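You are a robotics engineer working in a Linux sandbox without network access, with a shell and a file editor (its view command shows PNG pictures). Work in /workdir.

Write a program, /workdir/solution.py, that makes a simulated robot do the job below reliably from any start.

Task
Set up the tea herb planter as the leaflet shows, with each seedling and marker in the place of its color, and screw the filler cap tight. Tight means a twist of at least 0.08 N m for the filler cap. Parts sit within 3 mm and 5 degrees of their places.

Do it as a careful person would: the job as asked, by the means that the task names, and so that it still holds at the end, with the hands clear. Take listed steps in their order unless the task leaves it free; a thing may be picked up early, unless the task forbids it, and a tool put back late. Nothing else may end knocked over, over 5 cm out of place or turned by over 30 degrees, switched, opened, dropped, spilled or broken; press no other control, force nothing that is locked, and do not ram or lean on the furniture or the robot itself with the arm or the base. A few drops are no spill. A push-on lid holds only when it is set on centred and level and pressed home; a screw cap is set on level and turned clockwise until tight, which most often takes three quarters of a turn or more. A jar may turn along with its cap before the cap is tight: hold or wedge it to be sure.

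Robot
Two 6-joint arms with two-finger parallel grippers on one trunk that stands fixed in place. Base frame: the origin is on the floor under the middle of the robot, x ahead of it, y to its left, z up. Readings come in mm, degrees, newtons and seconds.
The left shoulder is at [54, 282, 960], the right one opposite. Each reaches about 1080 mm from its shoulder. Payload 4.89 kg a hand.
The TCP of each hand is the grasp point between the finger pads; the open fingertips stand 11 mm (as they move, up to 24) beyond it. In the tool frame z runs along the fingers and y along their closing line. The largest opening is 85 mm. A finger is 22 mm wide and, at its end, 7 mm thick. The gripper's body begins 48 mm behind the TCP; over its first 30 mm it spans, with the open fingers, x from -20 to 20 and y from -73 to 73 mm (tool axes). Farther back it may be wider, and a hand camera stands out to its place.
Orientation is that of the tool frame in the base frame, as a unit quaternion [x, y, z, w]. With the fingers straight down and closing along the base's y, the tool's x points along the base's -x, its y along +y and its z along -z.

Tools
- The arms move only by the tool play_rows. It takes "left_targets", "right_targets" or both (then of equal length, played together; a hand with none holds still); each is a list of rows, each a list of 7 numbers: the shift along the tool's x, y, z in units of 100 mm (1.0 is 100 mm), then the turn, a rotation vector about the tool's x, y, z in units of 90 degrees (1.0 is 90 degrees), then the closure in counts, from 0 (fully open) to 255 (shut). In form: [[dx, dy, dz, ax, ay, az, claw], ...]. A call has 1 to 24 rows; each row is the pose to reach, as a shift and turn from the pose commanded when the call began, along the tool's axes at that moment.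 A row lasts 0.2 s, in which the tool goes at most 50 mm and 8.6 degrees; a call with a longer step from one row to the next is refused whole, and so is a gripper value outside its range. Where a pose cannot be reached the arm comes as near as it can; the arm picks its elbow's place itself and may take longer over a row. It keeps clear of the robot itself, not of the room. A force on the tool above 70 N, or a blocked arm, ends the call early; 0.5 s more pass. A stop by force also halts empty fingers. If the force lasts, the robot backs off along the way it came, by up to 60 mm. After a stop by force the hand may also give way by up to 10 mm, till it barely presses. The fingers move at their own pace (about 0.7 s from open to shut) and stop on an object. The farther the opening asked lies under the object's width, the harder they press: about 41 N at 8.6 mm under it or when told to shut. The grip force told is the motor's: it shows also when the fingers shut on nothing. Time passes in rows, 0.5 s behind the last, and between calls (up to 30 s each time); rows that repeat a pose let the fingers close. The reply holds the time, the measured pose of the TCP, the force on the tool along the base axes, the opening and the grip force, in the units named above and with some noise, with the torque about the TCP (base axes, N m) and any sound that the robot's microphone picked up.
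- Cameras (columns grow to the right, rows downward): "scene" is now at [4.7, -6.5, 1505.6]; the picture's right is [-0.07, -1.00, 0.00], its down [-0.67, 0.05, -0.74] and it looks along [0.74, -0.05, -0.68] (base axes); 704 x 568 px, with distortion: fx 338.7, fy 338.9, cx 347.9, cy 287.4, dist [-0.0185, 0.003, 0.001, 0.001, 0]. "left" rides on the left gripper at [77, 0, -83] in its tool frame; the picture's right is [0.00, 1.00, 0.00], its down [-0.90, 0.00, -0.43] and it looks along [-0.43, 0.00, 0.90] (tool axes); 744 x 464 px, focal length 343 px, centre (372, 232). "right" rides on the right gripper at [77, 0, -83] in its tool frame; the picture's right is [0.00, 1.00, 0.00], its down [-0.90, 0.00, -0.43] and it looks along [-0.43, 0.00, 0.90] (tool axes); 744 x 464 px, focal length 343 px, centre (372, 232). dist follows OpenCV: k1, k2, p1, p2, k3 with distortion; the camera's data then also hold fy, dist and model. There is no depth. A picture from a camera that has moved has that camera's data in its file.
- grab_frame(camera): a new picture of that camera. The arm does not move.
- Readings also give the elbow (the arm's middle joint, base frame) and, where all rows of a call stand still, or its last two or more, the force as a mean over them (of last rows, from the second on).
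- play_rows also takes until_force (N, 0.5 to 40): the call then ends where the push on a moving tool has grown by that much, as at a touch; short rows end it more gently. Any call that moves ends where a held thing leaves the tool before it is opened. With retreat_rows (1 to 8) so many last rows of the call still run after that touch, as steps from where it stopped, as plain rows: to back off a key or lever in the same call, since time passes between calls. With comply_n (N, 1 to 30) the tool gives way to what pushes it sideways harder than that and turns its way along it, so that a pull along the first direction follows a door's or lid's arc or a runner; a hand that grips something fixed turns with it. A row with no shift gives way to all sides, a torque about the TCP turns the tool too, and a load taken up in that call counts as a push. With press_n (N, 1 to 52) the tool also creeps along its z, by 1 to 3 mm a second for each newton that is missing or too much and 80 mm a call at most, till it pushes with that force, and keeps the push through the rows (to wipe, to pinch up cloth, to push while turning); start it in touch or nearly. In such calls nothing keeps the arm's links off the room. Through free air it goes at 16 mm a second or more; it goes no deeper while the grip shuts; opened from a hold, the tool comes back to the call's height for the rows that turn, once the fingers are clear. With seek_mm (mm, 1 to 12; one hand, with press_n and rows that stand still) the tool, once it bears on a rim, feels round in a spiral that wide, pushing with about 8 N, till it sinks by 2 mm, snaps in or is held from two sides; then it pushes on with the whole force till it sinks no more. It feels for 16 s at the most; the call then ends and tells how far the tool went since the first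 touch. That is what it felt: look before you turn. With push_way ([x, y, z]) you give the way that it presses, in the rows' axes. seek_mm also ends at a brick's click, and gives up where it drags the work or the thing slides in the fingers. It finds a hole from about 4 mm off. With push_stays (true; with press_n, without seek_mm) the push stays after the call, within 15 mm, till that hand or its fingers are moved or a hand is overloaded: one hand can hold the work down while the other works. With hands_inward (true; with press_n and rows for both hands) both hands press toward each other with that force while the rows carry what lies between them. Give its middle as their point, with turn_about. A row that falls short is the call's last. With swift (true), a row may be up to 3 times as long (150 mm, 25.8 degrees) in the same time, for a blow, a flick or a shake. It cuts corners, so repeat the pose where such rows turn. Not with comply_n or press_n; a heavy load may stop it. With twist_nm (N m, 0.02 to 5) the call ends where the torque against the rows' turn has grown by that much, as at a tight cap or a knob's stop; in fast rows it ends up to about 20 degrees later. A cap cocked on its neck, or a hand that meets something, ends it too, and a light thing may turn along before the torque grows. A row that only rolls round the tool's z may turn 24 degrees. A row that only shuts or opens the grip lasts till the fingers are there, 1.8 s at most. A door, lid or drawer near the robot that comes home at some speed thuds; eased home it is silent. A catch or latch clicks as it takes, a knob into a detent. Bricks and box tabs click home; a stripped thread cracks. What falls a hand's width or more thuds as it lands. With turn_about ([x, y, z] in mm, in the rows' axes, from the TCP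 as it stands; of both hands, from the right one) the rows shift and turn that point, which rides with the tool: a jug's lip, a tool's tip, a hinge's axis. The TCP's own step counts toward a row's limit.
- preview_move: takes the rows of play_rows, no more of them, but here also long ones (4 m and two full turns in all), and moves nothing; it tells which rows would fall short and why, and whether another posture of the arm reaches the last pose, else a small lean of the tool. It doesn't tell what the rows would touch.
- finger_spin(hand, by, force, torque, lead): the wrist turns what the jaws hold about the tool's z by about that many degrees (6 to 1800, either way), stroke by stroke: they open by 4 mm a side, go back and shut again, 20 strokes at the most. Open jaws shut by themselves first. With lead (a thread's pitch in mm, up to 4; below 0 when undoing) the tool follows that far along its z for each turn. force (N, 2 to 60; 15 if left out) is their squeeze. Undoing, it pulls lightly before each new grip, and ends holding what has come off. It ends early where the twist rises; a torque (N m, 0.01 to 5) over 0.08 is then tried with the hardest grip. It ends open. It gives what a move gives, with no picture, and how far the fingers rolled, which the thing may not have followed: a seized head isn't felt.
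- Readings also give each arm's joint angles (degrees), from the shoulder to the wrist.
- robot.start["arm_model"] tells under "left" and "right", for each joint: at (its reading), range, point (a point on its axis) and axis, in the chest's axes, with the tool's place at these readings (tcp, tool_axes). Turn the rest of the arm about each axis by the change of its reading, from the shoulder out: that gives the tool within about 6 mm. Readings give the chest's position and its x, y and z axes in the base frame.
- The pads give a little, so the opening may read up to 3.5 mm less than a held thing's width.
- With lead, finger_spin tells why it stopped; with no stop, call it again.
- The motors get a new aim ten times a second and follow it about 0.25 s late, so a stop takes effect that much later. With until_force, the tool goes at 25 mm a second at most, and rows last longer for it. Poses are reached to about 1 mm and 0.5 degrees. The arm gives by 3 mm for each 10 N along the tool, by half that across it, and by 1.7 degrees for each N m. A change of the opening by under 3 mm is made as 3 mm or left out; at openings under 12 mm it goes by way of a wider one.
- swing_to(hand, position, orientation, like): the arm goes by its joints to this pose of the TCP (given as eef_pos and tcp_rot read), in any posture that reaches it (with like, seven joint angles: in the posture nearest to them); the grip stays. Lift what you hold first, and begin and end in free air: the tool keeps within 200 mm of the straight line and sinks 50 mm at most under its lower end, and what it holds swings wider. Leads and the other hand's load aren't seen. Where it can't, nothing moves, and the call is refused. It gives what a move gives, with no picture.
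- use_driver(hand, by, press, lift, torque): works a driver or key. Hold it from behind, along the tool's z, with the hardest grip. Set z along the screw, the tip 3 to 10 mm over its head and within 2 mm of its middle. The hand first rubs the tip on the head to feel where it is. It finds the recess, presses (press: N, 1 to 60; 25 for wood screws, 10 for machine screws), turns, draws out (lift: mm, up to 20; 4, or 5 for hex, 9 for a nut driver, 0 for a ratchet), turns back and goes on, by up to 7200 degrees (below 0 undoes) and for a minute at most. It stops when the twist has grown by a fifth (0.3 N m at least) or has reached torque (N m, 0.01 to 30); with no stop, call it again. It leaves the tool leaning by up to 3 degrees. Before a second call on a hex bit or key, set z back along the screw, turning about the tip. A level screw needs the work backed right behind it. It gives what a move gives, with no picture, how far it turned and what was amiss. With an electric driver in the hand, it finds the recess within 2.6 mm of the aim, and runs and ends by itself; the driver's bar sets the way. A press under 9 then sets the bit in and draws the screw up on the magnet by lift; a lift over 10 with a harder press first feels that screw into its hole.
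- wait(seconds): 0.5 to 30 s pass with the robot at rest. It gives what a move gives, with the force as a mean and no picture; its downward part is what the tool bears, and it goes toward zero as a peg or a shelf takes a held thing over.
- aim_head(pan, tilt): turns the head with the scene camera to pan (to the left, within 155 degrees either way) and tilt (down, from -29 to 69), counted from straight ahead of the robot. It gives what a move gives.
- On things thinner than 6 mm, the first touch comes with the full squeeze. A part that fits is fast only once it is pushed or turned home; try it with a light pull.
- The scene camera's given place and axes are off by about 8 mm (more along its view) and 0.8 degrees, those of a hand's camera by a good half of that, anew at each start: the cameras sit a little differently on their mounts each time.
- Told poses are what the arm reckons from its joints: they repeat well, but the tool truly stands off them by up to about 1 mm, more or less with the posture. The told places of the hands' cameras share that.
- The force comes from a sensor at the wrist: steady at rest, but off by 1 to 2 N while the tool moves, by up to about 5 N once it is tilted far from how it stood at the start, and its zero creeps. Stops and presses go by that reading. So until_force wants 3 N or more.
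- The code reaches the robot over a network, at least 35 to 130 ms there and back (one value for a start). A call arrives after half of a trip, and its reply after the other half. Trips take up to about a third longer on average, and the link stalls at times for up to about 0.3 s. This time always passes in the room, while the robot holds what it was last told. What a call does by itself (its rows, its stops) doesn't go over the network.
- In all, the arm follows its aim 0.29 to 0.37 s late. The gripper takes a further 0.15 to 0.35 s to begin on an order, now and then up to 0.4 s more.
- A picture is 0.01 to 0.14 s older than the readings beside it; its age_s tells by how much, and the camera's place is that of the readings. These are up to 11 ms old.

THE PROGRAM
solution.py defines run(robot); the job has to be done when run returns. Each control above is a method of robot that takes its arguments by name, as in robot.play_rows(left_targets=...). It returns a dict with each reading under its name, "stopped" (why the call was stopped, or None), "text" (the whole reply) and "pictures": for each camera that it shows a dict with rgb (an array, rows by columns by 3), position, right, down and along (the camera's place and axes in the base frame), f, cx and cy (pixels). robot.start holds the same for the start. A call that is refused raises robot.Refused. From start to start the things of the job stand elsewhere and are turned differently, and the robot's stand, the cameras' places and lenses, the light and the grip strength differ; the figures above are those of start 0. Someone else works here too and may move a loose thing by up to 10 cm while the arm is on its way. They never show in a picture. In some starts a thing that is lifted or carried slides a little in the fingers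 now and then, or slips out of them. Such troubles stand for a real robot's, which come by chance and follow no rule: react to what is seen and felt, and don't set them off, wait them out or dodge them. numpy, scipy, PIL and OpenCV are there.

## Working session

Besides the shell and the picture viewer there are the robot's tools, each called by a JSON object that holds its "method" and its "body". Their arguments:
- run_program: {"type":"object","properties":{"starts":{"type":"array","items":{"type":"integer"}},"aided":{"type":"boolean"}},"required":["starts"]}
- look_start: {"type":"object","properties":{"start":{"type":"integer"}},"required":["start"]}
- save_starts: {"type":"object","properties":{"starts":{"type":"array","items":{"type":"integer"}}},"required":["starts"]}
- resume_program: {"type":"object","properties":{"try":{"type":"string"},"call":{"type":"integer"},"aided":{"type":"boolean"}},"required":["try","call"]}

Start 0 reads:
clock: 0.0
left_eef_pos: [626.7, 263.3, 1097.1]
left_tcp_rot: [0.0, 1.0, 0.0, 0.0]
left_contact_force: [0.0, 0.0, 0.0]
left_wrist_torque: [0.0, 0.0, 0.0]
left_grip_width: 85.1
left_grip_force: 0.1
left_joint angles: [2.3, 11.2, 0.0, 84.4, 95.6, 90.0, 2.3]
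left_elbow: [142.1, 410.1, 1377.1]
right_eef_pos: [569.5, -212.1, 1070.8]
right_tcp_rot: [0.0, 1.0, 0.0, 0.0]
right_contact_force: [0.0, 0.0, 0.0]
right_wrist_torque: [0.0, 0.0, 0.0]
right_grip_width: 85.1
right_grip_force: 0.2
right_joint angles: [8.1, 6.5, 0.0, 93.7, 100.2, 90.0, 8.1]
right_elbow: [106.9, -405.9, 1381.8]
chest position: [0.1, 0.0, 960.0]
chest axes: [[1.0, 0.0, 0.0], [0.0, 1.0, 0.0], [0.0, 0.0, 1.0]]
head pan, tilt: [-4.1, 42.5]
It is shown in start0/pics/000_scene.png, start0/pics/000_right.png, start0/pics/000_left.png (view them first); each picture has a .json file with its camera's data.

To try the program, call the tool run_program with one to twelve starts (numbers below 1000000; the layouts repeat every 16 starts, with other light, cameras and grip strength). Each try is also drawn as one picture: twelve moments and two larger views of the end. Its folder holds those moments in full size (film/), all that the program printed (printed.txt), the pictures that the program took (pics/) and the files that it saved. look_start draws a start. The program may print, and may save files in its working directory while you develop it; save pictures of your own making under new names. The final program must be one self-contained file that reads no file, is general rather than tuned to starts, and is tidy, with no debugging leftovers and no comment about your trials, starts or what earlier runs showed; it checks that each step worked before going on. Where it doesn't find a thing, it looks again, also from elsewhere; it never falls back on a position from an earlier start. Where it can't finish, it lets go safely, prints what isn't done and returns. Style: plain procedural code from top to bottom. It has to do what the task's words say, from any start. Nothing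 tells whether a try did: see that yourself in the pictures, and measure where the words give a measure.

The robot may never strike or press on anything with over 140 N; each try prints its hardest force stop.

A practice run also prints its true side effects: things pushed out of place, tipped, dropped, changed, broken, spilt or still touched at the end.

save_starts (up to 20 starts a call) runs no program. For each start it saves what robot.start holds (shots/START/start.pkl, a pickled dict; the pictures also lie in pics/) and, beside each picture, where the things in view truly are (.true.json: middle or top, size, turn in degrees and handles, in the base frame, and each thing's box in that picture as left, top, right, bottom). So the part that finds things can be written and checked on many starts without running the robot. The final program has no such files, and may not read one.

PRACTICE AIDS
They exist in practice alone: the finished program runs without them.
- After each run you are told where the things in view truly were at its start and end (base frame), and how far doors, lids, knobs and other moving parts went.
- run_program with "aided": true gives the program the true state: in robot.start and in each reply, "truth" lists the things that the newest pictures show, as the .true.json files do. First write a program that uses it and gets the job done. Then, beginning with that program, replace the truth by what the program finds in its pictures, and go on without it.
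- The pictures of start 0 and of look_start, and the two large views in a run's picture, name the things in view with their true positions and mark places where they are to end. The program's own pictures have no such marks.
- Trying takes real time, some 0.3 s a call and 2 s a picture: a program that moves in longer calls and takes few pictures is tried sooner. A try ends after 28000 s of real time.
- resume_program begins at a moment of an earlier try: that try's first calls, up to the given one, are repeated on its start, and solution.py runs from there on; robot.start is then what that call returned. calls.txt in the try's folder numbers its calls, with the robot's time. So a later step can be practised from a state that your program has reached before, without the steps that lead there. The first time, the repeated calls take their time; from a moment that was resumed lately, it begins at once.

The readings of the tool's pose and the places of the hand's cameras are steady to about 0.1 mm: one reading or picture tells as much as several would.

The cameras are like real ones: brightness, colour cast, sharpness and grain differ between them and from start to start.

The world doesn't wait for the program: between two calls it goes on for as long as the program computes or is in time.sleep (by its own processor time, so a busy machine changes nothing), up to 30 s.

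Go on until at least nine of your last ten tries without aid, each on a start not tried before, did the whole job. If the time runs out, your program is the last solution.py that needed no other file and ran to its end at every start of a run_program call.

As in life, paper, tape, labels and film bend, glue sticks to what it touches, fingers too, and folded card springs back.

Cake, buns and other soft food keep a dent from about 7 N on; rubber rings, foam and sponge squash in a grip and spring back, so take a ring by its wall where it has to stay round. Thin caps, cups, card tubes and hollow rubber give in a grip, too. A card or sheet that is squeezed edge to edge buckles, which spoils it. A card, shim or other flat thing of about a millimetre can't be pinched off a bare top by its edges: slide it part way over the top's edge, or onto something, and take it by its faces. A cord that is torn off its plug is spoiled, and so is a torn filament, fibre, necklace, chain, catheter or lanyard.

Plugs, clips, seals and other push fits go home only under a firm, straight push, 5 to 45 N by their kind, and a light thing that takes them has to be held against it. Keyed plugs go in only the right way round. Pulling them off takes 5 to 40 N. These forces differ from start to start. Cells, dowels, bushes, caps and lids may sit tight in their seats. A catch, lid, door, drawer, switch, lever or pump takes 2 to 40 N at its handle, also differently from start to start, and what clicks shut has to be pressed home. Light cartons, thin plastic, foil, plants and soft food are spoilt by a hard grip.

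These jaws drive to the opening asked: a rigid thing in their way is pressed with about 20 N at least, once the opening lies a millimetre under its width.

```bash
cd /workdir; ls -laR . | head -60; cat start0/pics/*.json; nproc; free -g; python3 -c "import numpy, scipy, cv2, PIL; print(numpy.__version__, scipy.__version__, cv2.__version__, PIL.__version__)"
```

```text
.:
total 16
drwxr-xr-x  4 agent agent 4096 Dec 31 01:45 .
drwxr-xr-x 22 root  root  4096 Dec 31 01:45 ..
drwxr-xr-x  2 agent agent 4096 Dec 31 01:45 pics
drwxr-xr-x  3 agent agent 4096 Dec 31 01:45 start0

./pics:
total 8
drwxr-xr-x 2 agent agent 4096 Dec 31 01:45 .
drwxr-xr-x 4 agent agent 4096 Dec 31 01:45 ..

./start0:
total 12
drwxr-xr-x 3 agent agent 4096 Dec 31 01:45 .
drwxr-xr-x 4 agent agent 4096 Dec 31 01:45 ..
drwxr-xr-x 2 agent agent 4096 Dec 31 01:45 pics

./start0/pics:
total 1516
drwxr-xr-x 2 agent agent   4096 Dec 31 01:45 .
drwxr-xr-x 3 agent agent   4096 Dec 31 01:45 ..
-rw-r--r-- 1 agent agent    192 Jan  1  1970 000_left.json
-rw-r--r-- 1 agent agent 471815 Jan  1  1970 000_left.png
-rw-r--r-- 1 agent agent    192 Jan  1  1970 000_right.json
-rw-r--r-- 1 agent agent 412773 Jan  1  1970 000_right.png
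-rw-r--r-- 1 agent agent    269 Jan  1  1970 000_scene.json
-rw-r--r-- 1 agent agent 641226 Jan  1  1970 000_scene.png
{"position": [550.3, 263.0, 1179.8], "right": [-0.001, 1.0, 0.0009], "down": [0.9022, 0.0004, 0.4313], "along": [0.4313, 0.0011, -0.9022], "f": 343.2, "cx": 372.0, "cy": 232.0, "age_s": 0.033}{"position": [491.4, -212.6, 1153.8], "right": [-0.0008, 1.0, 0.0004], "down": [0.9024, 0.0006, 0.431], "along": [0.431, 0.0007, -0.9024], "f": 343.2, "cx": 372.0, "cy": 232.0, "age_s": 0.022}{"position": [4.7, -6.5, 1505.6], "right": [-0.0722, -0.9974, 0.0], "down": [-0.6734, 0.0487, -0.7377], "along": [0.7358, -0.0533, -0.6751], "f": 338.7, "cx": 347.9, "cy": 287.4, "fy": 338.9, "dist": [-0.0185, 0.003, 0.001, 0.001, 0], "model": "radial", "age_s": 0.045}2
               total        used        free      shared  buff/cache   available
Mem:               3           0           3           0           0           3
Swap:              0           0           0
2.3.5 1.16.1 4.12.0 12.3.0
```

View /workdir/start0/pics/000_scene.png

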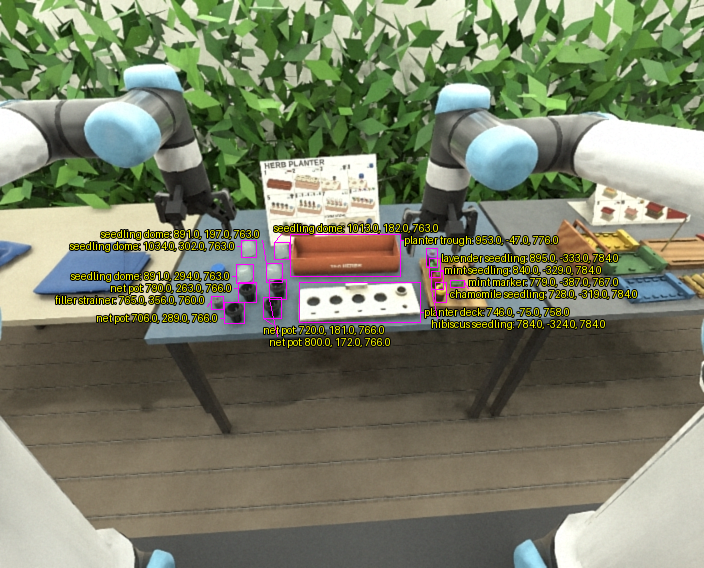

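View /workdir/start0/pics/000_right.png

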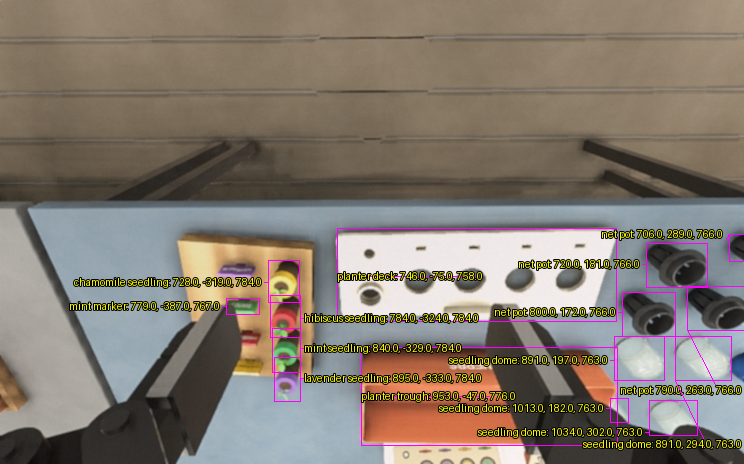

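View /workdir/start0/pics/000_left.png

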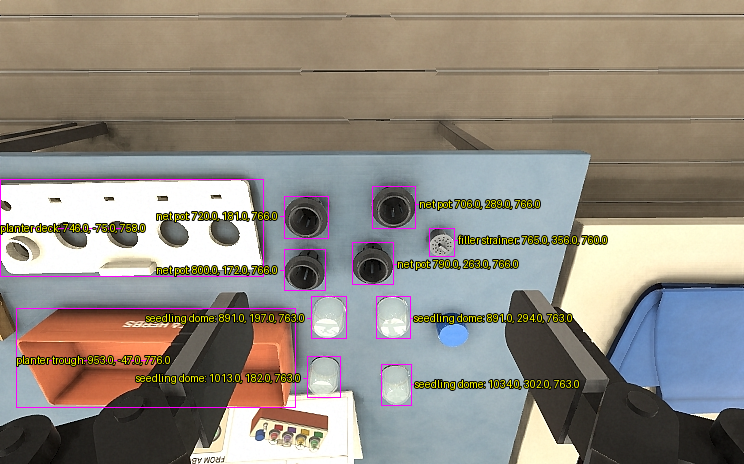

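{"method": "save_starts", "body": {"starts": [0,1,2,3,4,5,6,7,8,9,10,11,12,13,14,15]}}

```text
shots/0: start.pkl, pics/000_scene.true.json, pics/000_right.true.json, pics/000_left.true.json
shots/1: start.pkl, pics/000_scene.true.json, pics/000_right.true.json, pics/000_left.true.json
shots/2: start.pkl, pics/000_scene.true.json, pics/000_right.true.json, pics/000_left.true.json
shots/3: start.pkl, pics/000_scene.true.json, pics/000_right.true.json, pics/000_left.true.json
shots/4: start.pkl, pics/000_scene.true.json, pics/000_right.true.json, pics/000_left.true.json
shots/5: start.pkl, pics/000_scene.true.json, pics/000_right.true.json, pics/000_left.true.json
shots/6: start.pkl, pics/000_scene.true.json, pics/000_right.true.json, pics/000_left.true.json
shots/7: start.pkl, pics/000_scene.true.json, pics/000_right.true.json, pics/000_left.true.json
shots/8: start.pkl, pics/000_scene.true.json, pics/000_right.true.json, pics/000_left.true.json
shots/9: start.pkl, pics/000_scene.true.json, pics/000_right.true.json, pics/000_left.true.json
shots/10: start.pkl, pics/000_scene.true.json, pics/000_right.true.json, pics/000_left.true.json
shots/11: start.pkl, pics/000_scene.true.json, pics/000_right.true.json, pics/000_left.true.json
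shots/12: start.pkl, pics/000_scene.true.json, pics/000_right.true.json, pics/000_left.true.json
shots/13: start.pkl, pics/000_scene.true.json, pics/000_right.true.json, pics/000_left.true.json
shots/14: start.pkl, pics/000_scene.true.json, pics/000_right.true.json, pics/000_left.true.json
shots/15: start.pkl, pics/000_scene.true.json, pics/000_right.true.json, pics/000_left.true.json
```

{"method": "look_start", "body": {"start": 1}}

```text
clock: 0.0
left_eef_pos: [574.5, 228.5, 1069.0]
left_tcp_rot: [-0.001, 1.0, 0.0, 0.0]
left_contact_force: [0.0, 0.0, 0.0]
left_wrist_torque: [0.0, 0.0, 0.0]
left_grip_width: 85.2
left_grip_force: 0.0
left_joint angles: [6.3, 6.4, 0.0, 94.1, 100.5, 90.0, 6.3]
left_elbow: [106.0, 408.0, 1382.1]
right_eef_pos: [572.8, -309.2, 1004.5]
right_tcp_rot: [0.0, 1.0, 0.0, 0.001]
right_contact_force: [0.0, 0.0, 0.0]
right_wrist_torque: [0.0, 0.0, 0.0]
right_grip_width: 85.2
right_grip_force: 0.0
right_joint angles: [-2.6, 5.3, 0.0, 105.1, 110.5, 90.0, -2.6]
right_elbow: [99.9, -415.0, 1382.8]
chest position: [-0.0, -0.1, 960.0]
chest axes: [[1.0, 0.0004, 0.0], [-0.0004, 1.0, 0.0], [0.0, 0.0, 1.0]]
head pan, tilt: [-1.1, 42.3]
pictures: runs/002_start1/pics/000_scene.png, runs/002_start1/pics/000_right.png, runs/002_start1/pics/000_left.png
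```

```bash
cd /workdir; ls -R shots/0; cat shots/0/pics/000_scene.true.json; echo; cat shots/0/pics/000_left.true.json; python3 -c "
import pickle
d=pickle.load(open('shots/0/start.pkl','rb'))
for k,v in d.items():
    if k=='pictures':
        for c,p in v.items(): print(c,{a:(b.shape if a=='rgb' else b) for a,b in p.items()})
    else: print(k,repr(v))
"
```

```text
shots/0:
pics
start.pkl

shots/0/pics:
000_left.json
000_left.png
000_left.true.json
000_right.json
000_right.png
000_right.true.json
000_scene.json
000_scene.png
000_scene.true.json
{"time_s": 0.0, "things": [{"name": "planter trough", "centre": [953.0, -47.0, 776.0], "size": [360.0, 130.0, 72.0], "yaw": -91.0, "tilt": 0, "foot_top_z": [740.0, 812.0], "box": [290, 234, 400, 276]}, {"name": "planter deck", "centre": [746.0, -75.0, 758.0], "size": [360.0, 130.0, 36.0], "yaw": -89.0, "tilt": 0, "foot_top_z": [740.0, 776.0], "box": [299, 282, 420, 322]}, {"name": "filler strainer", "centre": [765.0, 356.0, 760.0], "size": [33.0, 33.0, 40.0], "yaw": -127.0, "tilt": 0, "foot_top_z": [740.0, 780.0], "box": [211, 296, 223, 309]}, {"name": "net pot", "centre": [720.0, 181.0, 766.0], "size": [54.0, 54.0, 53.0], "yaw": -98.0, "tilt": 0, "foot_top_z": [740.0, 793.0], "box": [263, 297, 281, 318]}, {"name": "net pot", "centre": [706.0, 289.0, 766.0], "size": [54.0, 54.0, 53.0], "yaw": -87.0, "tilt": 0, "foot_top_z": [740.0, 793.0], "box": [224, 302, 244, 323]}, {"name": "net pot", "centre": [800.0, 172.0, 766.0], "size": [54.0, 54.0, 53.0], "yaw": -100.0, "tilt": 0, "foot_top_z": [740.0, 793.0], "box": [269, 279, 286, 299]}, {"name": "net pot", "centre": [790.0, 263.0, 766.0], "size": [54.0, 54.0, 53.0], "yaw": -92.0, "tilt": 0, "foot_top_z": [740.0, 793.0], "box": [238, 282, 256, 302]}, {"name": "mint seedling", "centre":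 [840.0, -329.0, 784.0], "size": [31.0, 31.0, 78.0], "yaw": -95.0, "tilt": 0, "foot_top_z": [745.0, 823.0], "box": [429, 258, 440, 277]}, {"name": "chamomile seedling", "centre": [728.0, -319.0, 784.0], "size": [31.0, 31.0, 78.0], "yaw": -95.0, "tilt": 0, "foot_top_z": [745.0, 823.0], "box": [435, 282, 446, 302]}, {"name": "lavender seedling", "centre": [895.0, -333.0, 784.0], "size": [31.0, 31.0, 78.0], "yaw": -95.0, "tilt": 0, "foot_top_z": [745.0, 823.0], "box": [426, 248, 437, 267]}, {"name": "hibiscus seedling", "centre": [784.0, -324.0, 784.0], "size": [31.0, 31.0, 78.0], "yaw": -95.0, "tilt": 0, "foot_top_z": [745.0, 823.0], "box": [431, 271, 443, 289]}, {"name": "seedling dome", "centre": [891.0, 197.0, 763.0], "size": [50.0, 50.0, 47.0], "yaw": -98.0, "tilt": 0, "foot_top_z": [740.0, 787.0], "box": [266, 263, 282, 282]}, {"name": "seedling dome", "centre": [891.0, 294.0, 763.0], "size": [50.0, 50.0, 47.0], "yaw": -85.0, "tilt": 0, "foot_top_z": [740.0, 787.0], "box": [236, 264, 253, 283]}, {"name": "seedling dome", "centre": [1013.0, 182.0, 763.0], "size": [50.0, 50.0, 47.0], "yaw": -112.0, "tilt": 0, "foot_top_z": [740.0, 787.0], "box": [274, 242, 289, 259]}, {"name": "seedling dome", "centre": [1034.0, 302.0, 763.0], "size": [50.0, 50.0, 47.0], "yaw": -89.0, "tilt": 0, "foot_top_z": [740.0, 787.0], "box": [241, 240, 256, 257]}, {"name": "mint marker", "centre": [779.0, -387.0, 767.0], "size": [42.0, 5.0, 44.0], "yaw": -95.0, "tilt": 0, "foot_top_z": [745.0, 789.0], "box": [450, 280, 464, 287]}]}
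{"time_s": 0.0, "things": [{"name": "planter trough", "centre": [953.0, -47.0, 776.0], "size": [360.0, 130.0, 72.0], "yaw": -91.0, "tilt": 0, "foot_top_z": [740.0, 812.0], "box": [16, 308, 295, 407]}, {"name": "planter deck", "centre": [746.0, -75.0, 758.0], "size": [360.0, 130.0, 36.0], "yaw": -89.0, "tilt": 0, "foot_top_z": [740.0, 776.0], "box": [0, 179, 263, 276]}, {"name": "filler strainer", "centre": [765.0, 356.0, 760.0], "size": [33.0, 33.0, 40.0], "yaw": -127.0, "tilt": 0, "foot_top_z": [740.0, 780.0], "box": [429, 228, 454, 256]}, {"name": "net pot", "centre": [720.0, 181.0, 766.0], "size": [54.0, 54.0, 53.0], "yaw": -98.0, "tilt": 0, "foot_top_z": [740.0, 793.0], "box": [284, 196, 328, 238]}, {"name": "net pot", "centre": [706.0, 289.0, 766.0], "size": [54.0, 54.0, 53.0], "yaw": -87.0, "tilt": 0, "foot_top_z": [740.0, 793.0], "box": [372, 186, 415, 228]}, {"name": "net pot", "centre": [800.0, 172.0, 766.0], "size": [54.0, 54.0, 53.0], "yaw": -100.0, "tilt": 0, "foot_top_z": [740.0, 793.0], "box": [284, 249, 325, 290]}, {"name": "net pot", "centre": [790.0, 263.0, 766.0], "size": [54.0, 54.0, 53.0], "yaw": -92.0, "tilt": 0, "foot_top_z": [740.0, 793.0], "box": [352, 242, 393, 284]}, {"name": "mint seedling", "centre": [840.0, -329.0, 784.0], "size": [31.0, 31.0, 78.0], "yaw": -95.0, "tilt": 0, "foot_top_z": [745.0, 823.0]}, {"name": "chamomile seedling", "centre": [728.0, -319.0, 784.0], "size": [31.0, 31.0, 78.0], "yaw": -95.0, "tilt": 0, "foot_top_z": [745.0, 823.0]}, {"name": "lavender seedling", "centre": [895.0, -333.0, 784.0], "size": [31.0, 31.0, 78.0], "yaw": -95.0, "tilt": 0, "foot_top_z": [745.0, 823.0]}, {"name": "hibiscus seedling", "centre": [784.0, -324.0, 784.0], "size": [31.0, 31.0, 78.0], "yaw": -95.0, "tilt": 0, "foot_top_z": [745.0, 823.0]},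 {"name": "seedling dome", "centre": [891.0, 197.0, 763.0], "size": [50.0, 50.0, 47.0], "yaw": -98.0, "tilt": 0, "foot_top_z": [740.0, 787.0], "box": [311, 296, 346, 338]}, {"name": "seedling dome", "centre": [891.0, 294.0, 763.0], "size": [50.0, 50.0, 47.0], "yaw": -85.0, "tilt": 0, "foot_top_z": [740.0, 787.0], "box": [376, 296, 410, 338]}, {"name": "seedling dome", "centre": [1013.0, 182.0, 763.0], "size": [50.0, 50.0, 47.0], "yaw": -112.0, "tilt": 0, "foot_top_z": [740.0, 787.0], "box": [307, 356, 340, 397]}, {"name": "seedling dome", "centre": [1034.0, 302.0, 763.0], "size": [50.0, 50.0, 47.0], "yaw": -89.0, "tilt": 0, "foot_top_z": [740.0, 787.0], "box": [381, 364, 411, 405]}, {"name": "mint marker", "centre": [779.0, -387.0, 767.0], "size": [42.0, 5.0, 44.0], "yaw": -95.0, "tilt": 0, "foot_top_z": [745.0, 789.0]}]}stopped None
text 'clock: 0.0\nleft_eef_pos: [626.7, 263.3, 1097.1]\nleft_tcp_rot: [0.0, 1.0, 0.0, 0.0]\nleft_contact_force: [0.0, 0.0, 0.0]\nleft_wrist_torque: [0.0, 0.0, 0.0]\nleft_grip_width: 85.1\nleft_grip_force: 0.1\nleft_joint angles: [2.3, 11.2, 0.0, 84.4, 95.6, 90.0, 2.3]\nleft_elbow: [142.1, 410.1, 1377.1]\nright_eef_pos: [569.5, -212.1, 1070.8]\nright_tcp_rot: [0.0, 1.0, 0.0, 0.0]\nright_contact_force: [0.0, 0.0, 0.0]\nright_wrist_torque: [0.0, 0.0, 0.0]\nright_grip_width: 85.1\nright_grip_force: 0.2\nright_joint angles: [8.1, 6.5, 0.0, 93.7, 100.2, 90.0, 8.1]\nright_elbow: [106.9, -405.9, 1381.8]\nchest position: [0.1, 0.0, 960.0]\nchest axes: [[1.0, 0.0, 0.0], [0.0, 1.0, 0.0], [0.0, 0.0, 1.0]]\nhead pan, tilt: [-4.1, 42.5]'
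clock 0.0
left_eef_pos [626.7, 263.3, 1097.1]
left_tcp_rot [0.0, 1.0, 0.0, 0.0]
left_contact_force [0.0, 0.0, 0.0]
left_wrist_torque [0.0, 0.0, 0.0]
left_grip_width 85.1
left_grip_force 0.1
left_joint angles [2.3, 11.2, 0.0, 84.4, 95.6, 90.0, 2.3]
left_elbow [142.1, 410.1, 1377.1]
right_eef_pos [569.5, -212.1, 1070.8]
right_tcp_rot [0.0, 1.0, 0.0, 0.0]
right_contact_force [0.0, 0.0, 0.0]
right_wrist_torque [0.0, 0.0, 0.0]
right_grip_width 85.1
right_grip_force 0.2
right_joint angles [8.1, 6.5, 0.0, 93.7, 100.2, 90.0, 8.1]
right_elbow [106.9, -405.9, 1381.8]
chest position [0.1, 0.0, 960.0]
chest axes [[1.0, 0.0, 0.0], [0.0, 1.0, 0.0], [0.0, 0.0, 1.0]]
head pan, tilt [-4.1, 42.5]
scene {'position': array([   4.7,   -6.5, 1505.6]), 'right': array([-0.0722, -0.9974,  0.    ]), 'down': array([-0.6734,  0.0487, -0.7377]), 'along': array([ 0.7358, -0.0533, -0.6751]), 'f': 338.7, 'cx': 347.9, 'cy': 287.4, 'fy': 338.9, 'dist': array([-0.0185,  0.003 ,  0.001 ,  0.001 ,  0.    ]), 'model': 'radial', 'age_s': 0.045, 'rgb': (568, 704, 3)}
right {'position': array([ 491.4, -212.6, 1153.8]), 'right': array([-8.e-04,  1.e+00,  4.e-04]), 'down': array([9.024e-01, 6.000e-04, 4.310e-01]), 'along': array([ 4.310e-01,  7.000e-04, -9.024e-01]), 'f': 343.2, 'cx': 372.0, 'cy': 232.0, 'age_s': 0.022, 'rgb': (464, 744, 3)}
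left {'position': array([ 550.3,  263. , 1179.8]), 'right': array([-1.e-03,  1.e+00,  9.e-04]), 'down': array([9.022e-01, 4.000e-04, 4.313e-01]), 'along': array([ 0.4313,  0.0011, -0.9022]), 'f': 343.2, 'cx': 372.0, 'cy': 232.0, 'age_s': 0.033, 'rgb': (464, 744, 3)}
arm_model {'left': {'at': [2.31, 11.16, 0.0, 84.41, 95.59, 90.03, 2.31], 'range': [[-170.0, 170.0], [-95.0, 112.0], [0.0, 0.0], [2.0, 164.0], [-66.0, 273.0], [-170.0, 170.0], [-175.0, 175.0]], 'point': [[60.0, 420.0, 0.0], [54.4, 282.1, 0.0], [54.4, 282.1, 0.0], [141.9, 409.7, 417.0], [531.8, 394.0, 378.9], [526.6, 267.1, 378.9], [626.6, 263.1, 279.0]], 'axis': [[0.0, 0.0, -1.0], [0.0403, 0.9992, 0.0], [0.0, 0.0, 0.0], [0.0403, 0.9992, 0.0], [-0.0403, -0.9992, 0.0], [0.9992, -0.0403, 0.0005], [-0.0005, -0.0005, 1.0]], 'slides': [False, False, False, False, False, False, False], 'tcp': [626.7, 263.1, 136.9], 'tool_axes': [[-1.0, -0.0001, -0.0005], [-0.0001, 1.0, 0.0005], [0.0005, 0.0005, -1.0]]}, 'right': {'at': [8.12, 6.49, 0.0, 93.73, 100.21, 90.0, 8.13], 'range': [[-170.0, 170.0], [-95.0, 112.0], [0.0, 0.0], [2.0, 164.0], [-66.0, 273.0], [-170.0, 170.0], [-175.0, 175.0]], 'point': [[60.0, -420.0, 0.0], [40.5, -283.4, 0.0], [40.5, -283.4, 0.0], [106.6, -406.3, 422.3], [488.5, -351.8, 352.8], [470.5, -226.1, 352.8], [569.5, -212.0, 252.8]], 'axis': [[0.0, 0.0, 1.0], [-0.1412, 0.99, 0.0], [0.0, 0.0, 0.0], [-0.1412, 0.99, 0.0], [0.1412, -0.99, 0.0], [-0.99, -0.1412, 0.0], [0.0, 0.0, -1.0]], 'slides': [False, False, False, False, False, False, False], 'tcp': [569.5, -212.0, 110.7], 'tool_axes': [[-1.0, 0.0002, 0.0], [0.0002, 1.0, 0.0], [0.0, 0.0, -1.0]]}}
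```

View /workdir/runs/002_start1/pics/000_scene.png

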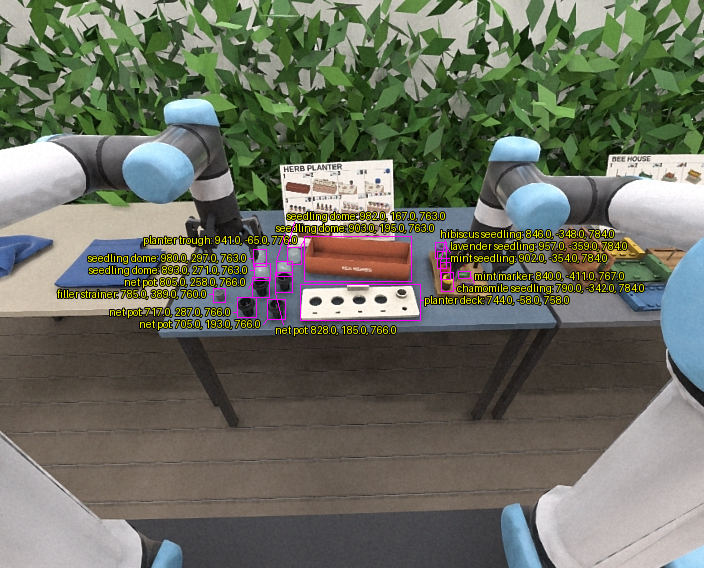

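```bash
cd /workdir; mkdir -p dev v; cat > dev/mont.py <<'E'
import pickle, numpy as np, cv2
ims=[]
for s in range(16):
    d=pickle.load(open(f'shots/{s}/start.pkl','rb'))
    im=d['pictures']['scene']['rgb'][130:360,150:550]
    im=im.copy(); cv2.putText(im,str(s),(5,20),0,0.7,(255,0,0),2)
    ims.append(im)
M=np.vstack([np.hstack(ims[i*4:i*4+4]) for i in range(4)])
cv2.imwrite('v/m.png',M[:,:,::-1])
d=pickle.load(open(f'shots/0/start.pkl','rb'))
cv2.imwrite('v/a.png',cv2.resize(d['pictures']['scene']['rgb'][140:350,180:500,::-1],None,fx=4.5,fy=4.5,interpolation=cv2.INTER_CUBIC))
E
python3 dev/mont.py
python3 - <<'E'
import json,glob
for s in range(16):
    T={}
    for c in ['scene','left','right']:
        for t in json.load(open(f'/workdir/shots/{s}/pics/000_{c}.true.json'))['things']:
            T[(t['name'],tuple(t['centre']))]=t
    print(s)
    print('  ', '; '.join(f"{k[0]} {tuple(int(x) for x in k[1])} {t['yaw']:.0f}" + (f" {t['size']}" if s<1 or 'trough' in k[0] else '') for k,t in T.items()))
E
```

```text
0
   planter trough (953, -47, 776) -91 [360.0, 130.0, 72.0]; planter deck (746, -75, 758) -89 [360.0, 130.0, 36.0]; filler strainer (765, 356, 760) -127 [33.0, 33.0, 40.0]; net pot (720, 181, 766) -98 [54.0, 54.0, 53.0]; net pot (706, 289, 766) -87 [54.0, 54.0, 53.0]; net pot (800, 172, 766) -100 [54.0, 54.0, 53.0]; net pot (790, 263, 766) -92 [54.0, 54.0, 53.0]; mint seedling (840, -329, 784) -95 [31.0, 31.0, 78.0]; chamomile seedling (728, -319, 784) -95 [31.0, 31.0, 78.0]; lavender seedling (895, -333, 784) -95 [31.0, 31.0, 78.0]; hibiscus seedling (784, -324, 784) -95 [31.0, 31.0, 78.0]; seedling dome (891, 197, 763) -98 [50.0, 50.0, 47.0]; seedling dome (891, 294, 763) -85 [50.0, 50.0, 47.0]; seedling dome (1013, 182, 763) -112 [50.0, 50.0, 47.0];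 seedling dome (1034, 302, 763) -89 [50.0, 50.0, 47.0]; mint marker (779, -387, 767) -95 [42.0, 5.0, 44.0]
1
   planter trough (941, -65, 776) -99 [360.0, 130.0, 72.0]; planter deck (744, -58, 758) -89; filler strainer (785, 389, 760) -124; net pot (705, 193, 766) -76; net pot (717, 287, 766) -77; net pot (828, 185, 766) -85; net pot (805, 258, 766) -90; mint seedling (902, -354, 784) -96; chamomile seedling (790, -342, 784) -96; lavender seedling (957, -359, 784) -96; hibiscus seedling (846, -348, 784) -96; seedling dome (903, 195, 763) -82; seedling dome (893, 271, 763) -93; seedling dome (982, 167, 763) -80; seedling dome (980, 297, 763) -117; mint marker (840, -411, 767) -96
2
   planter trough (952, -75, 776) -92 [360.0, 130.0, 72.0]; planter deck (772, -53, 758) -96; filler strainer (819, 335, 760) -101; net pot (719, 181, 766) -96; net pot (722, 313, 766) -99; net pot (803, 180, 766) -91; net pot (810, 273, 766) -90; mint seedling (858, -330, 784) -91; chamomile seedling (746, -328, 784) -91; lavender seedling (914, -331, 784) -91; hibiscus seedling (802, -329, 784) -91; seedling dome (904, 160, 763) -83; seedling dome (881, 236, 763) -98; seedling dome (1031, 157, 763) -80; seedling dome (955, 296, 763) -92; mint marker (801, -392, 767) -91
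3
   planter trough (952, -38, 776) -90 [360.0, 130.0, 72.0]; planter deck (778, -63, 758) -94; filler strainer (867, 387, 760) -97; net pot (733, 184, 766) -98; net pot (724, 284, 766) -93; net pot (822, 193, 766) -89; net pot (796, 277, 766) -92; mint seedling (858, -349, 784) -72; chamomile seedling (751, -383, 784) -72; lavender seedling (911, -332, 784) -72; hibiscus seedling (804, -366, 784) -72; seedling dome (897, 199, 763) -101; seedling dome (894, 295, 763) -83; seedling dome (1074, 179, 763) -108; seedling dome (1011, 261, 763) -86; mint marker (824, -426, 767) -72
4
   planter trough (964, -69, 776) -101 [360.0, 130.0, 72.0]; planter deck (751, -72, 758) -85; filler strainer (799, 328, 760) -92; net pot (701, 175, 766) -85; net pot (716, 280, 766) -74; net pot (783, 176, 766) -57; net pot (831, 257, 766) -89; mint seedling (849, -341, 784) -100; chamomile seedling (738, -322, 784) -100; lavender seedling (904, -351, 784) -100; hibiscus seedling (794, -332, 784) -100; seedling dome (901, 199, 763) -96; seedling dome (905, 273, 763) -86; seedling dome (1006, 172, 763) -78; seedling dome (1030, 265, 763) -56; mint marker (783, -394, 767) -100
5
   planter trough (943, -57, 776) -84 [360.0, 130.0, 72.0]; planter deck (754, -63, 758) -88; filler strainer (808, 384, 760) -102; net pot (729, 193, 766) -106; net pot (733, 304, 766) -88; net pot (810, 183, 766) -84; net pot (808, 276, 766) -89; mint seedling (929, -381, 784) -128; chamomile seedling (840, -312, 784) -128; lavender seedling (973, -415, 784) -128; hibiscus seedling (884, -347, 784) -128; seedling dome (885, 181, 763) -90; seedling dome (880, 286, 763) -96; seedling dome (986, 184, 763) -66; seedling dome (964, 258, 763) -86; mint marker (846, -396, 767) -128
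6
   planter trough (964, -39, 776) -94 [360.0, 130.0, 72.0]; planter deck (756, -99, 758) -95; filler strainer (784, 351, 760) -96; net pot (704, 143, 766) -107; net pot (729, 284, 766) -82; net pot (810, 181, 766) -60; net pot (813, 274, 766) -88; mint seedling (922, -366, 784) -104; chamomile seedling (813, -338, 784) -104; lavender seedling (976, -379, 784) -104; hibiscus seedling (867, -352, 784) -104; seedling dome (893, 201, 763) -81; seedling dome (899, 272, 763) -86; seedling dome (1023, 199, 763) -107; seedling dome (1053, 275, 763) -82; mint marker (852, -413, 767) -104
7
   planter trough (959, -74, 776) -86 [360.0, 130.0, 72.0]; planter deck (766, -63, 758) -90; filler strainer (937, 408, 760) -90; net pot (699, 199, 766) -88; net pot (733, 276, 766) -97; net pot (780, 175, 766) -104; net pot (810, 273, 766) -90; mint seedling (845, -314, 784) -92; chamomile seedling (733, -309, 784) -92; lavender seedling (900, -316, 784) -92; hibiscus seedling (789, -311, 784) -92; seedling dome (897, 157, 763) -76; seedling dome (888, 242, 763) -87; seedling dome (1071, 189, 763) -94; seedling dome (888, 325, 763) -111; mint marker (786, -374, 767) -92
8
   planter trough (960, -59, 776) -82 [360.0, 130.0, 72.0]; planter deck (766, -69, 758) -85; filler strainer (719, 355, 760) -74; net pot (733, 171, 766) -103; net pot (726, 273, 766) -78; net pot (810, 188, 766) -90; net pot (803, 281, 766) -92; mint seedling (847, -331, 784) -96; chamomile seedling (736, -319, 784) -96; lavender seedling (903, -337, 784) -96; hibiscus seedling (791, -325, 784) -96; seedling dome (882, 192, 763) -98; seedling dome (886, 275, 763) -88; seedling dome (1064, 198, 763) -101; seedling dome (957, 285, 763) -94; mint marker (784, -388, 767) -96
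9
   planter trough (952, -49, 776) -83 [360.0, 130.0, 72.0]; planter deck (753, -75, 758) -90; filler strainer (800, 377, 760) -128; net pot (727, 198, 766) -98; net pot (734, 281, 766) -86; net pot (814, 201, 766) -88; net pot (810, 273, 766) -90; mint seedling (848, -320, 784) -85; chamomile seedling (736, -331, 784) -85; lavender seedling (903, -315, 784) -85; hibiscus seedling (792, -326, 784) -85; seedling dome (882, 189, 763) -90; seedling dome (893, 304, 763) -86; seedling dome (1055, 203, 763) -78; seedling dome (1085, 282, 763) -83; mint marker (798, -388, 767) -85
10
   planter trough (955, -48, 776) -92 [360.0, 130.0, 72.0]; planter deck (776, -52, 758) -93; filler strainer (755, 370, 760) -110; net pot (717, 186, 766) -103; net pot (714, 298, 766) -84; net pot (805, 198, 766) -91; net pot (810, 273, 766) -90; mint seedling (831, -296, 784) -86; chamomile seedling (719, -303, 784) -86; lavender seedling (887, -292, 784) -86; hibiscus seedling (775, -300, 784) -86; seedling dome (882, 197, 763) -86; seedling dome (885, 291, 763) -100; seedling dome (951, 182, 763) -86; seedling dome (1034, 243, 763) -110; mint marker (779, -363, 767) -86
11
   planter trough (952, -57, 776) -98 [360.0, 130.0, 72.0]; planter deck (775, -56, 758) -90; filler strainer (814, 372, 760) -80; net pot (723, 182, 766) -106; net pot (709, 277, 766) -124; net pot (810, 177, 766) -92; net pot (811, 273, 766) -94; mint seedling (873, -347, 784) -63; chamomile seedling (774, -398, 784) -63; lavender seedling (923, -321, 784) -63; hibiscus seedling (824, -373, 784) -63; seedling dome (903, 181, 763) -98; seedling dome (892, 306, 763) -64; seedling dome (1061, 185, 763) -102; seedling dome (1006, 282, 763) -54; mint marker (852, -429, 767) -63
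12
   planter trough (934, -64, 776) -95 [360.0, 130.0, 72.0]; planter deck (761, -47, 758) -89; filler strainer (785, 372, 760) -104; net pot (722, 177, 766) -92; net pot (704, 317, 766) -101; net pot (803, 198, 766) -100; net pot (810, 273, 766) -90; mint seedling (890, -325, 784) -71; chamomile seedling (784, -361, 784) -71; lavender seedling (943, -307, 784) -71; hibiscus seedling (837, -343, 784) -71; seedling dome (887, 198, 763) -87; seedling dome (886, 287, 763) -86; seedling dome (1063, 182, 763) -64; seedling dome (1010, 292, 763) -92; mint marker (857, -403, 767) -71
13
   planter trough (961, -79, 776) -91 [360.0, 130.0, 72.0]; planter deck (765, -59, 758) -92; filler strainer (780, 363, 760) -122; net pot (734, 199, 766) -88; net pot (730, 288, 766) -80; net pot (807, 192, 766) -89; net pot (810, 273, 766) -90; mint seedling (856, -337, 784) -93; chamomile seedling (744, -332, 784) -93; lavender seedling (912, -340, 784) -93; hibiscus seedling (800, -334, 784) -93; seedling dome (900, 172, 763) -75; seedling dome (884, 257, 763) -72; seedling dome (1034, 160, 763) -65; seedling dome (1016, 270, 763) -91; mint marker (797, -397, 767) -93
14
   planter trough (952, -68, 776) -91 [360.0, 130.0, 72.0]; planter deck (760, -42, 758) -92; filler strainer (769, 366, 760) -103; net pot (727, 189, 766) -108; net pot (730, 282, 766) -77; net pot (814, 185, 766) -92; net pot (821, 276, 766) -87; mint seedling (864, -334, 784) -73; chamomile seedling (757, -367, 784) -73; lavender seedling (917, -318, 784) -73; hibiscus seedling (810, -351, 784) -73; seedling dome (888, 172, 763) -94; seedling dome (896, 249, 763) -94; seedling dome (975, 160, 763) -96; seedling dome (1036, 305, 763) -77; mint marker (829, -411, 767) -73
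15
   planter trough (926, -47, 776) -89 [360.0, 130.0, 72.0]; planter deck (769, -57, 758) -89; filler strainer (814, 389, 760) -75; net pot (705, 183, 766) -94; net pot (716, 324, 766) -104; net pot (793, 178, 766) -84; net pot (799, 262, 766) -97; mint seedling (865, -329, 784) -102; chamomile seedling (756, -305, 784) -102; lavender seedling (920, -341, 784) -102; hibiscus seedling (811, -317, 784) -102; seedling dome (905, 201, 763) -92; seedling dome (888, 285, 763) -112; seedling dome (1019, 181, 763) -74; seedling dome (1054, 281, 763) -113; mint marker (797, -379, 767) -102
```

View /workdir/v/m.png

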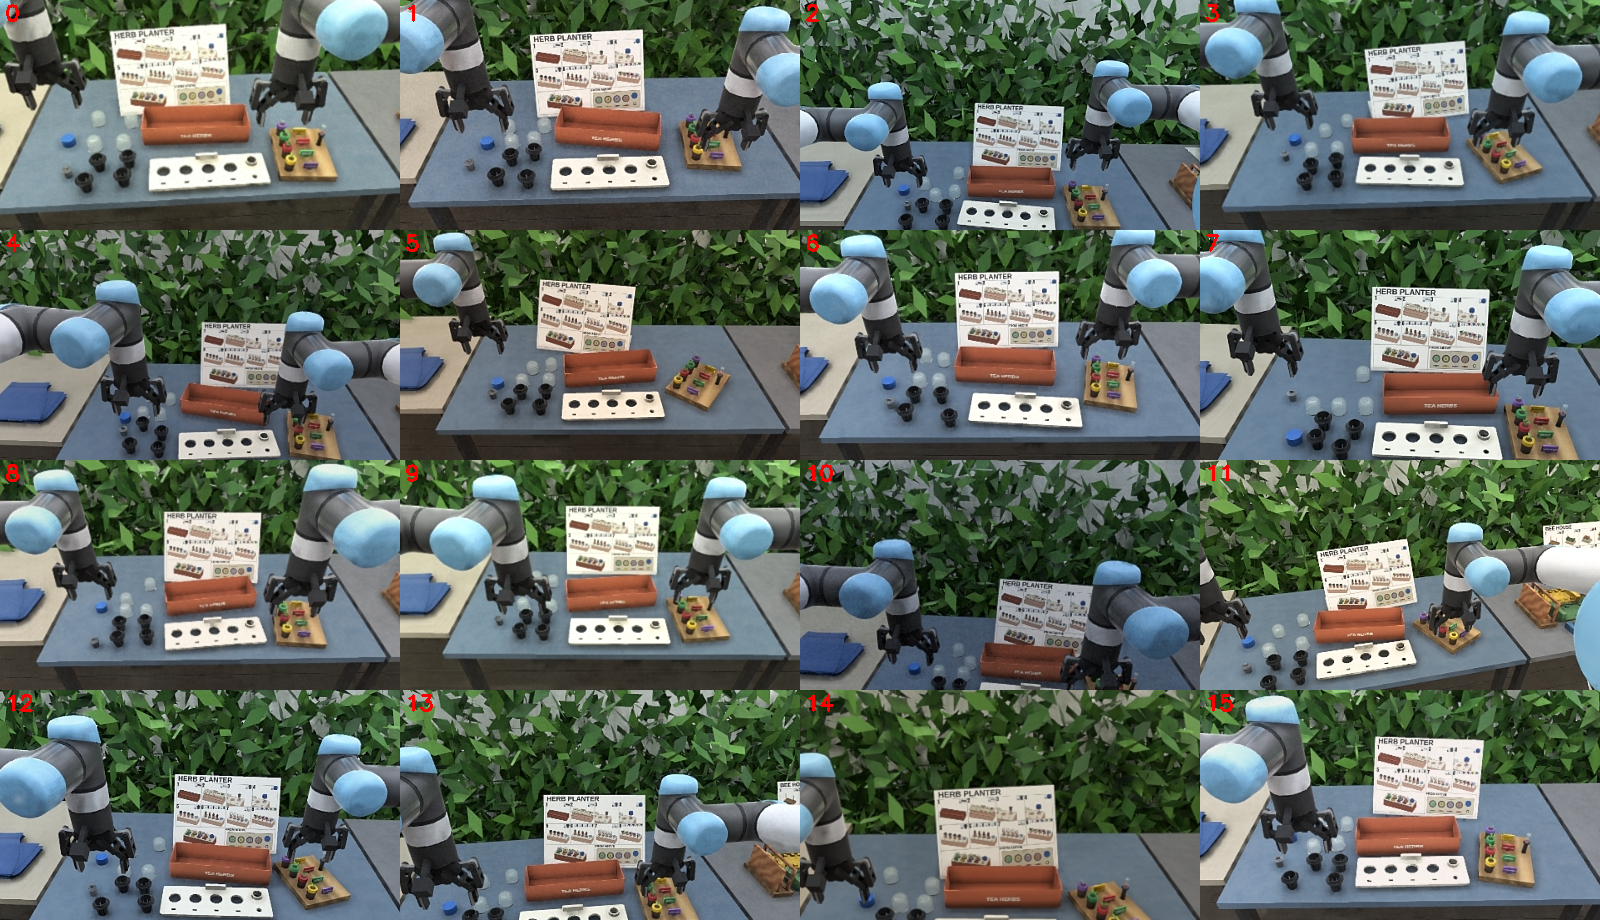

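View /workdir/v/a.png

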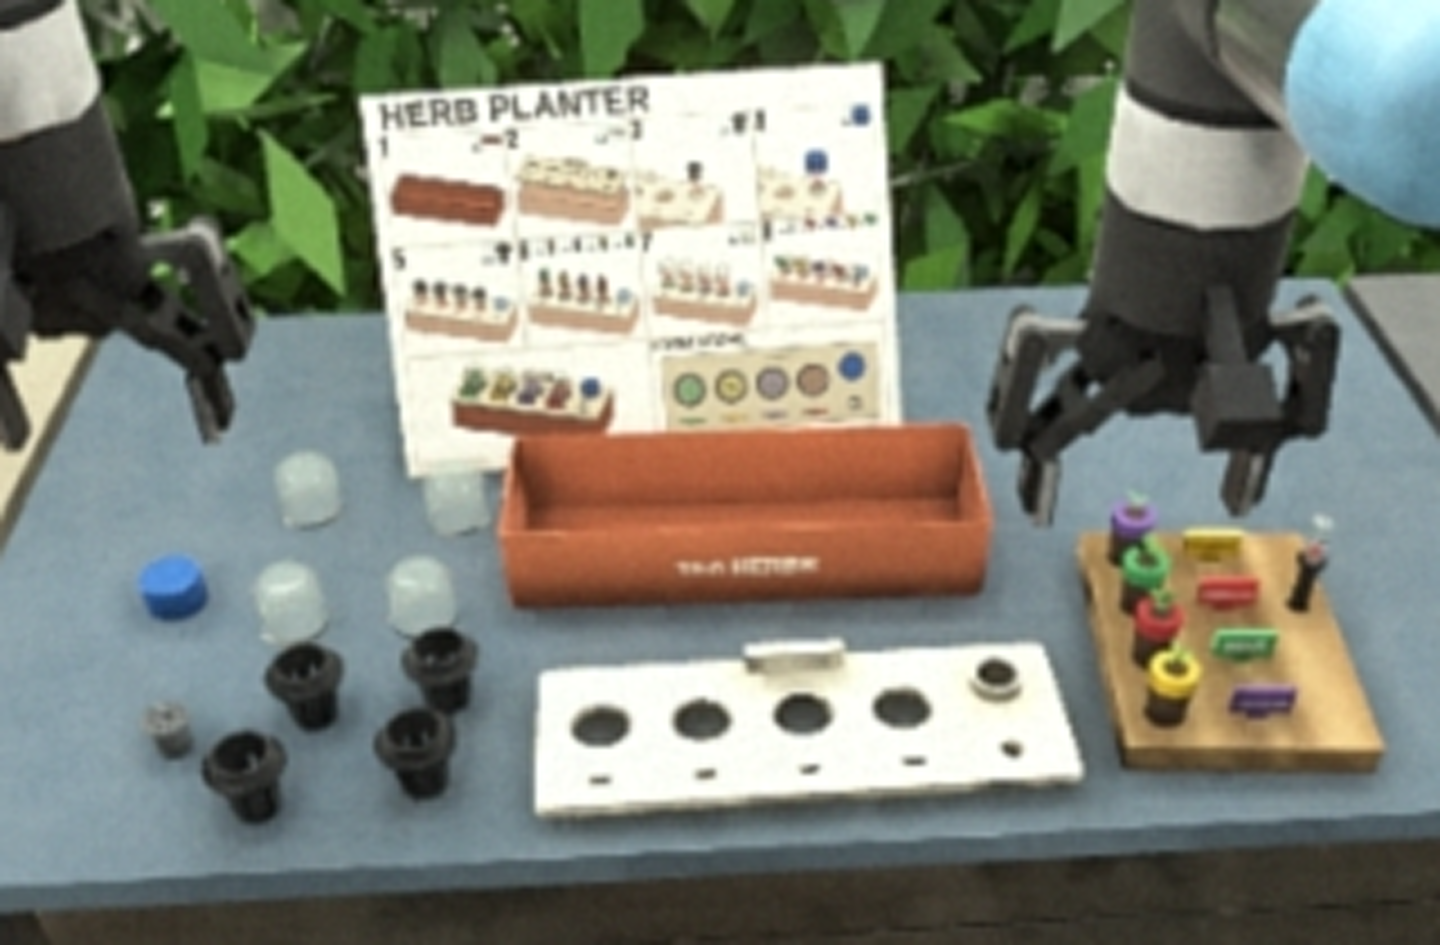

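```bash
cd /workdir; cat > dev/base.py <<'E'
import numpy as np, cv2, pickle, time
from scipy.spatial.transform import Rotation as Rot

CAM_AT = np.array([77.0, 0.0, -83.0])
CAM_ALONG = np.array([-0.431, 0.0, 0.902])
S = {}

def down(yaw=0.0, pitch=0.0):
    """Fingers down, turned by yaw about the vertical, tipped forward by pitch."""
    return Rot.from_euler('z', yaw, degrees=True) * Rot.from_euler('y', -pitch, degrees=True) * Rot.from_quat([0, 1, 0, 0])

def init(robot):
    S['r'] = robot; S['last'] = robot.start
    for h in ('left', 'right'):
        S[h] = dict(p=np.array(robot.start[h + '_eef_pos'], float), R=Rot.from_quat(robot.start[h + '_tcp_rot']), claw=0)

def rows_to(h, p, R, claw, step=45, astep=8, n=None):
    p0, R0 = S[h]['p'], S[h]['R']
    d = R0.inv().apply(np.array(p, float) - p0); rv = (R0.inv() * R).as_rotvec(degrees=True)
    n = n or max(1, int(np.ceil(max(np.linalg.norm(d) / step, np.linalg.norm(rv) / astep))))
    return [list(d * k / n / 100) + list(rv * k / n / 90) + [claw] for k in range(1, n + 1)]

def go(h, p=None, R=None, claw=None, step=45, hold=1, **kw):
    p = S[h]['p'] if p is None else np.array(p, float)
    R = S[h]['R'] if R is None else R
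    claw = S[h]['claw'] if claw is None else claw
    rows = rows_to(h, p, R, claw, step)
    while len(rows) + hold > 24:
        k = 22 / len(rows)
        go(h, S[h]['p'] + k * (p - S[h]['p']), S[h]['R'] * Rot.from_rotvec(k * (S[h]['R'].inv() * R).as_rotvec()), claw, step, 0)
        rows = rows_to(h, p, R, claw, step)
    rows += [rows[-1]] * hold
    r = S['r'].play_rows(**{h + '_targets': rows}, **kw)
    S['last'] = r; S[h]['claw'] = claw
    err = np.array(r[h + '_eef_pos']) - p
    if r['stopped'] or np.linalg.norm(err) > 3:
        print('  go', h, np.round(p, 1), 'err', np.round(err, 1), r['stopped'])
        S[h]['p'] = np.array(r[h + '_eef_pos'], float); S[h]['R'] = Rot.from_quat(r[h + '_tcp_rot'])
    else:
        S[h]['p'] = p; S[h]['R'] = R
    return r

def view(h, target, dist, yaw=0, pitch=0):
    R = down(yaw, pitch)
    p = np.array(target, float) - R.apply(CAM_ALONG * dist + CAM_AT)
    go(h, p, R)
    r = S['r'].grab_frame(camera=h)
    return r
E
cat dev/base.py > solution.py; cat >> solution.py <<'E'

def run(robot):
    init(robot)
    print(robot.start.get('truth'))
    r = go('right', [620, -330, 1050])
    print(r['text']); print(r.keys(), r.get('pictures', {}).keys())
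    go('left', [650, 100, 1050])
    r = view('left', [1170, 10, 860], 420, 0, 35)
    print(r['text']); print(r.keys())
    view('left', [1170, 10, 900], 260, 0, 35)
    view('left', [1170, 90, 920], 200, 0, 35)
    view('left', [1170, -70, 920], 200, 0, 35)
    view('left', [1150, -70, 850], 230, 0, 25)
    view('left', [1150, 90, 850], 230, 0, 25)
    go('left', [750, 250, 1000], down())
    view('left', [760, 250, 770], 250, 0, -25.5)
    view('left', [760, 250, 770], 220, 0, 10)
    view('left', [920, 280, 770], 250, 0, -25.5)
    view('left', [920, 280, 770], 220, 0, 10)
    go('left', [700, 300, 1050], down())
    view('right', [750, -75, 760], 260, 0, -25.5)
    view('right', [750, -75, 760], 260, 0, 10)
    view('right', [950, -50, 760], 300, 0, -25.5)
    view('right', [810, -380, 770], 260, 0, -25.5)
    view('right', [810, -380, 770], 240, 0, 15)
    view('right', [810, -380, 770], 240, 90, 15)
    view('right', [810, -380, 770], 240, -60, 15)
E
```

```text
(no output)
```

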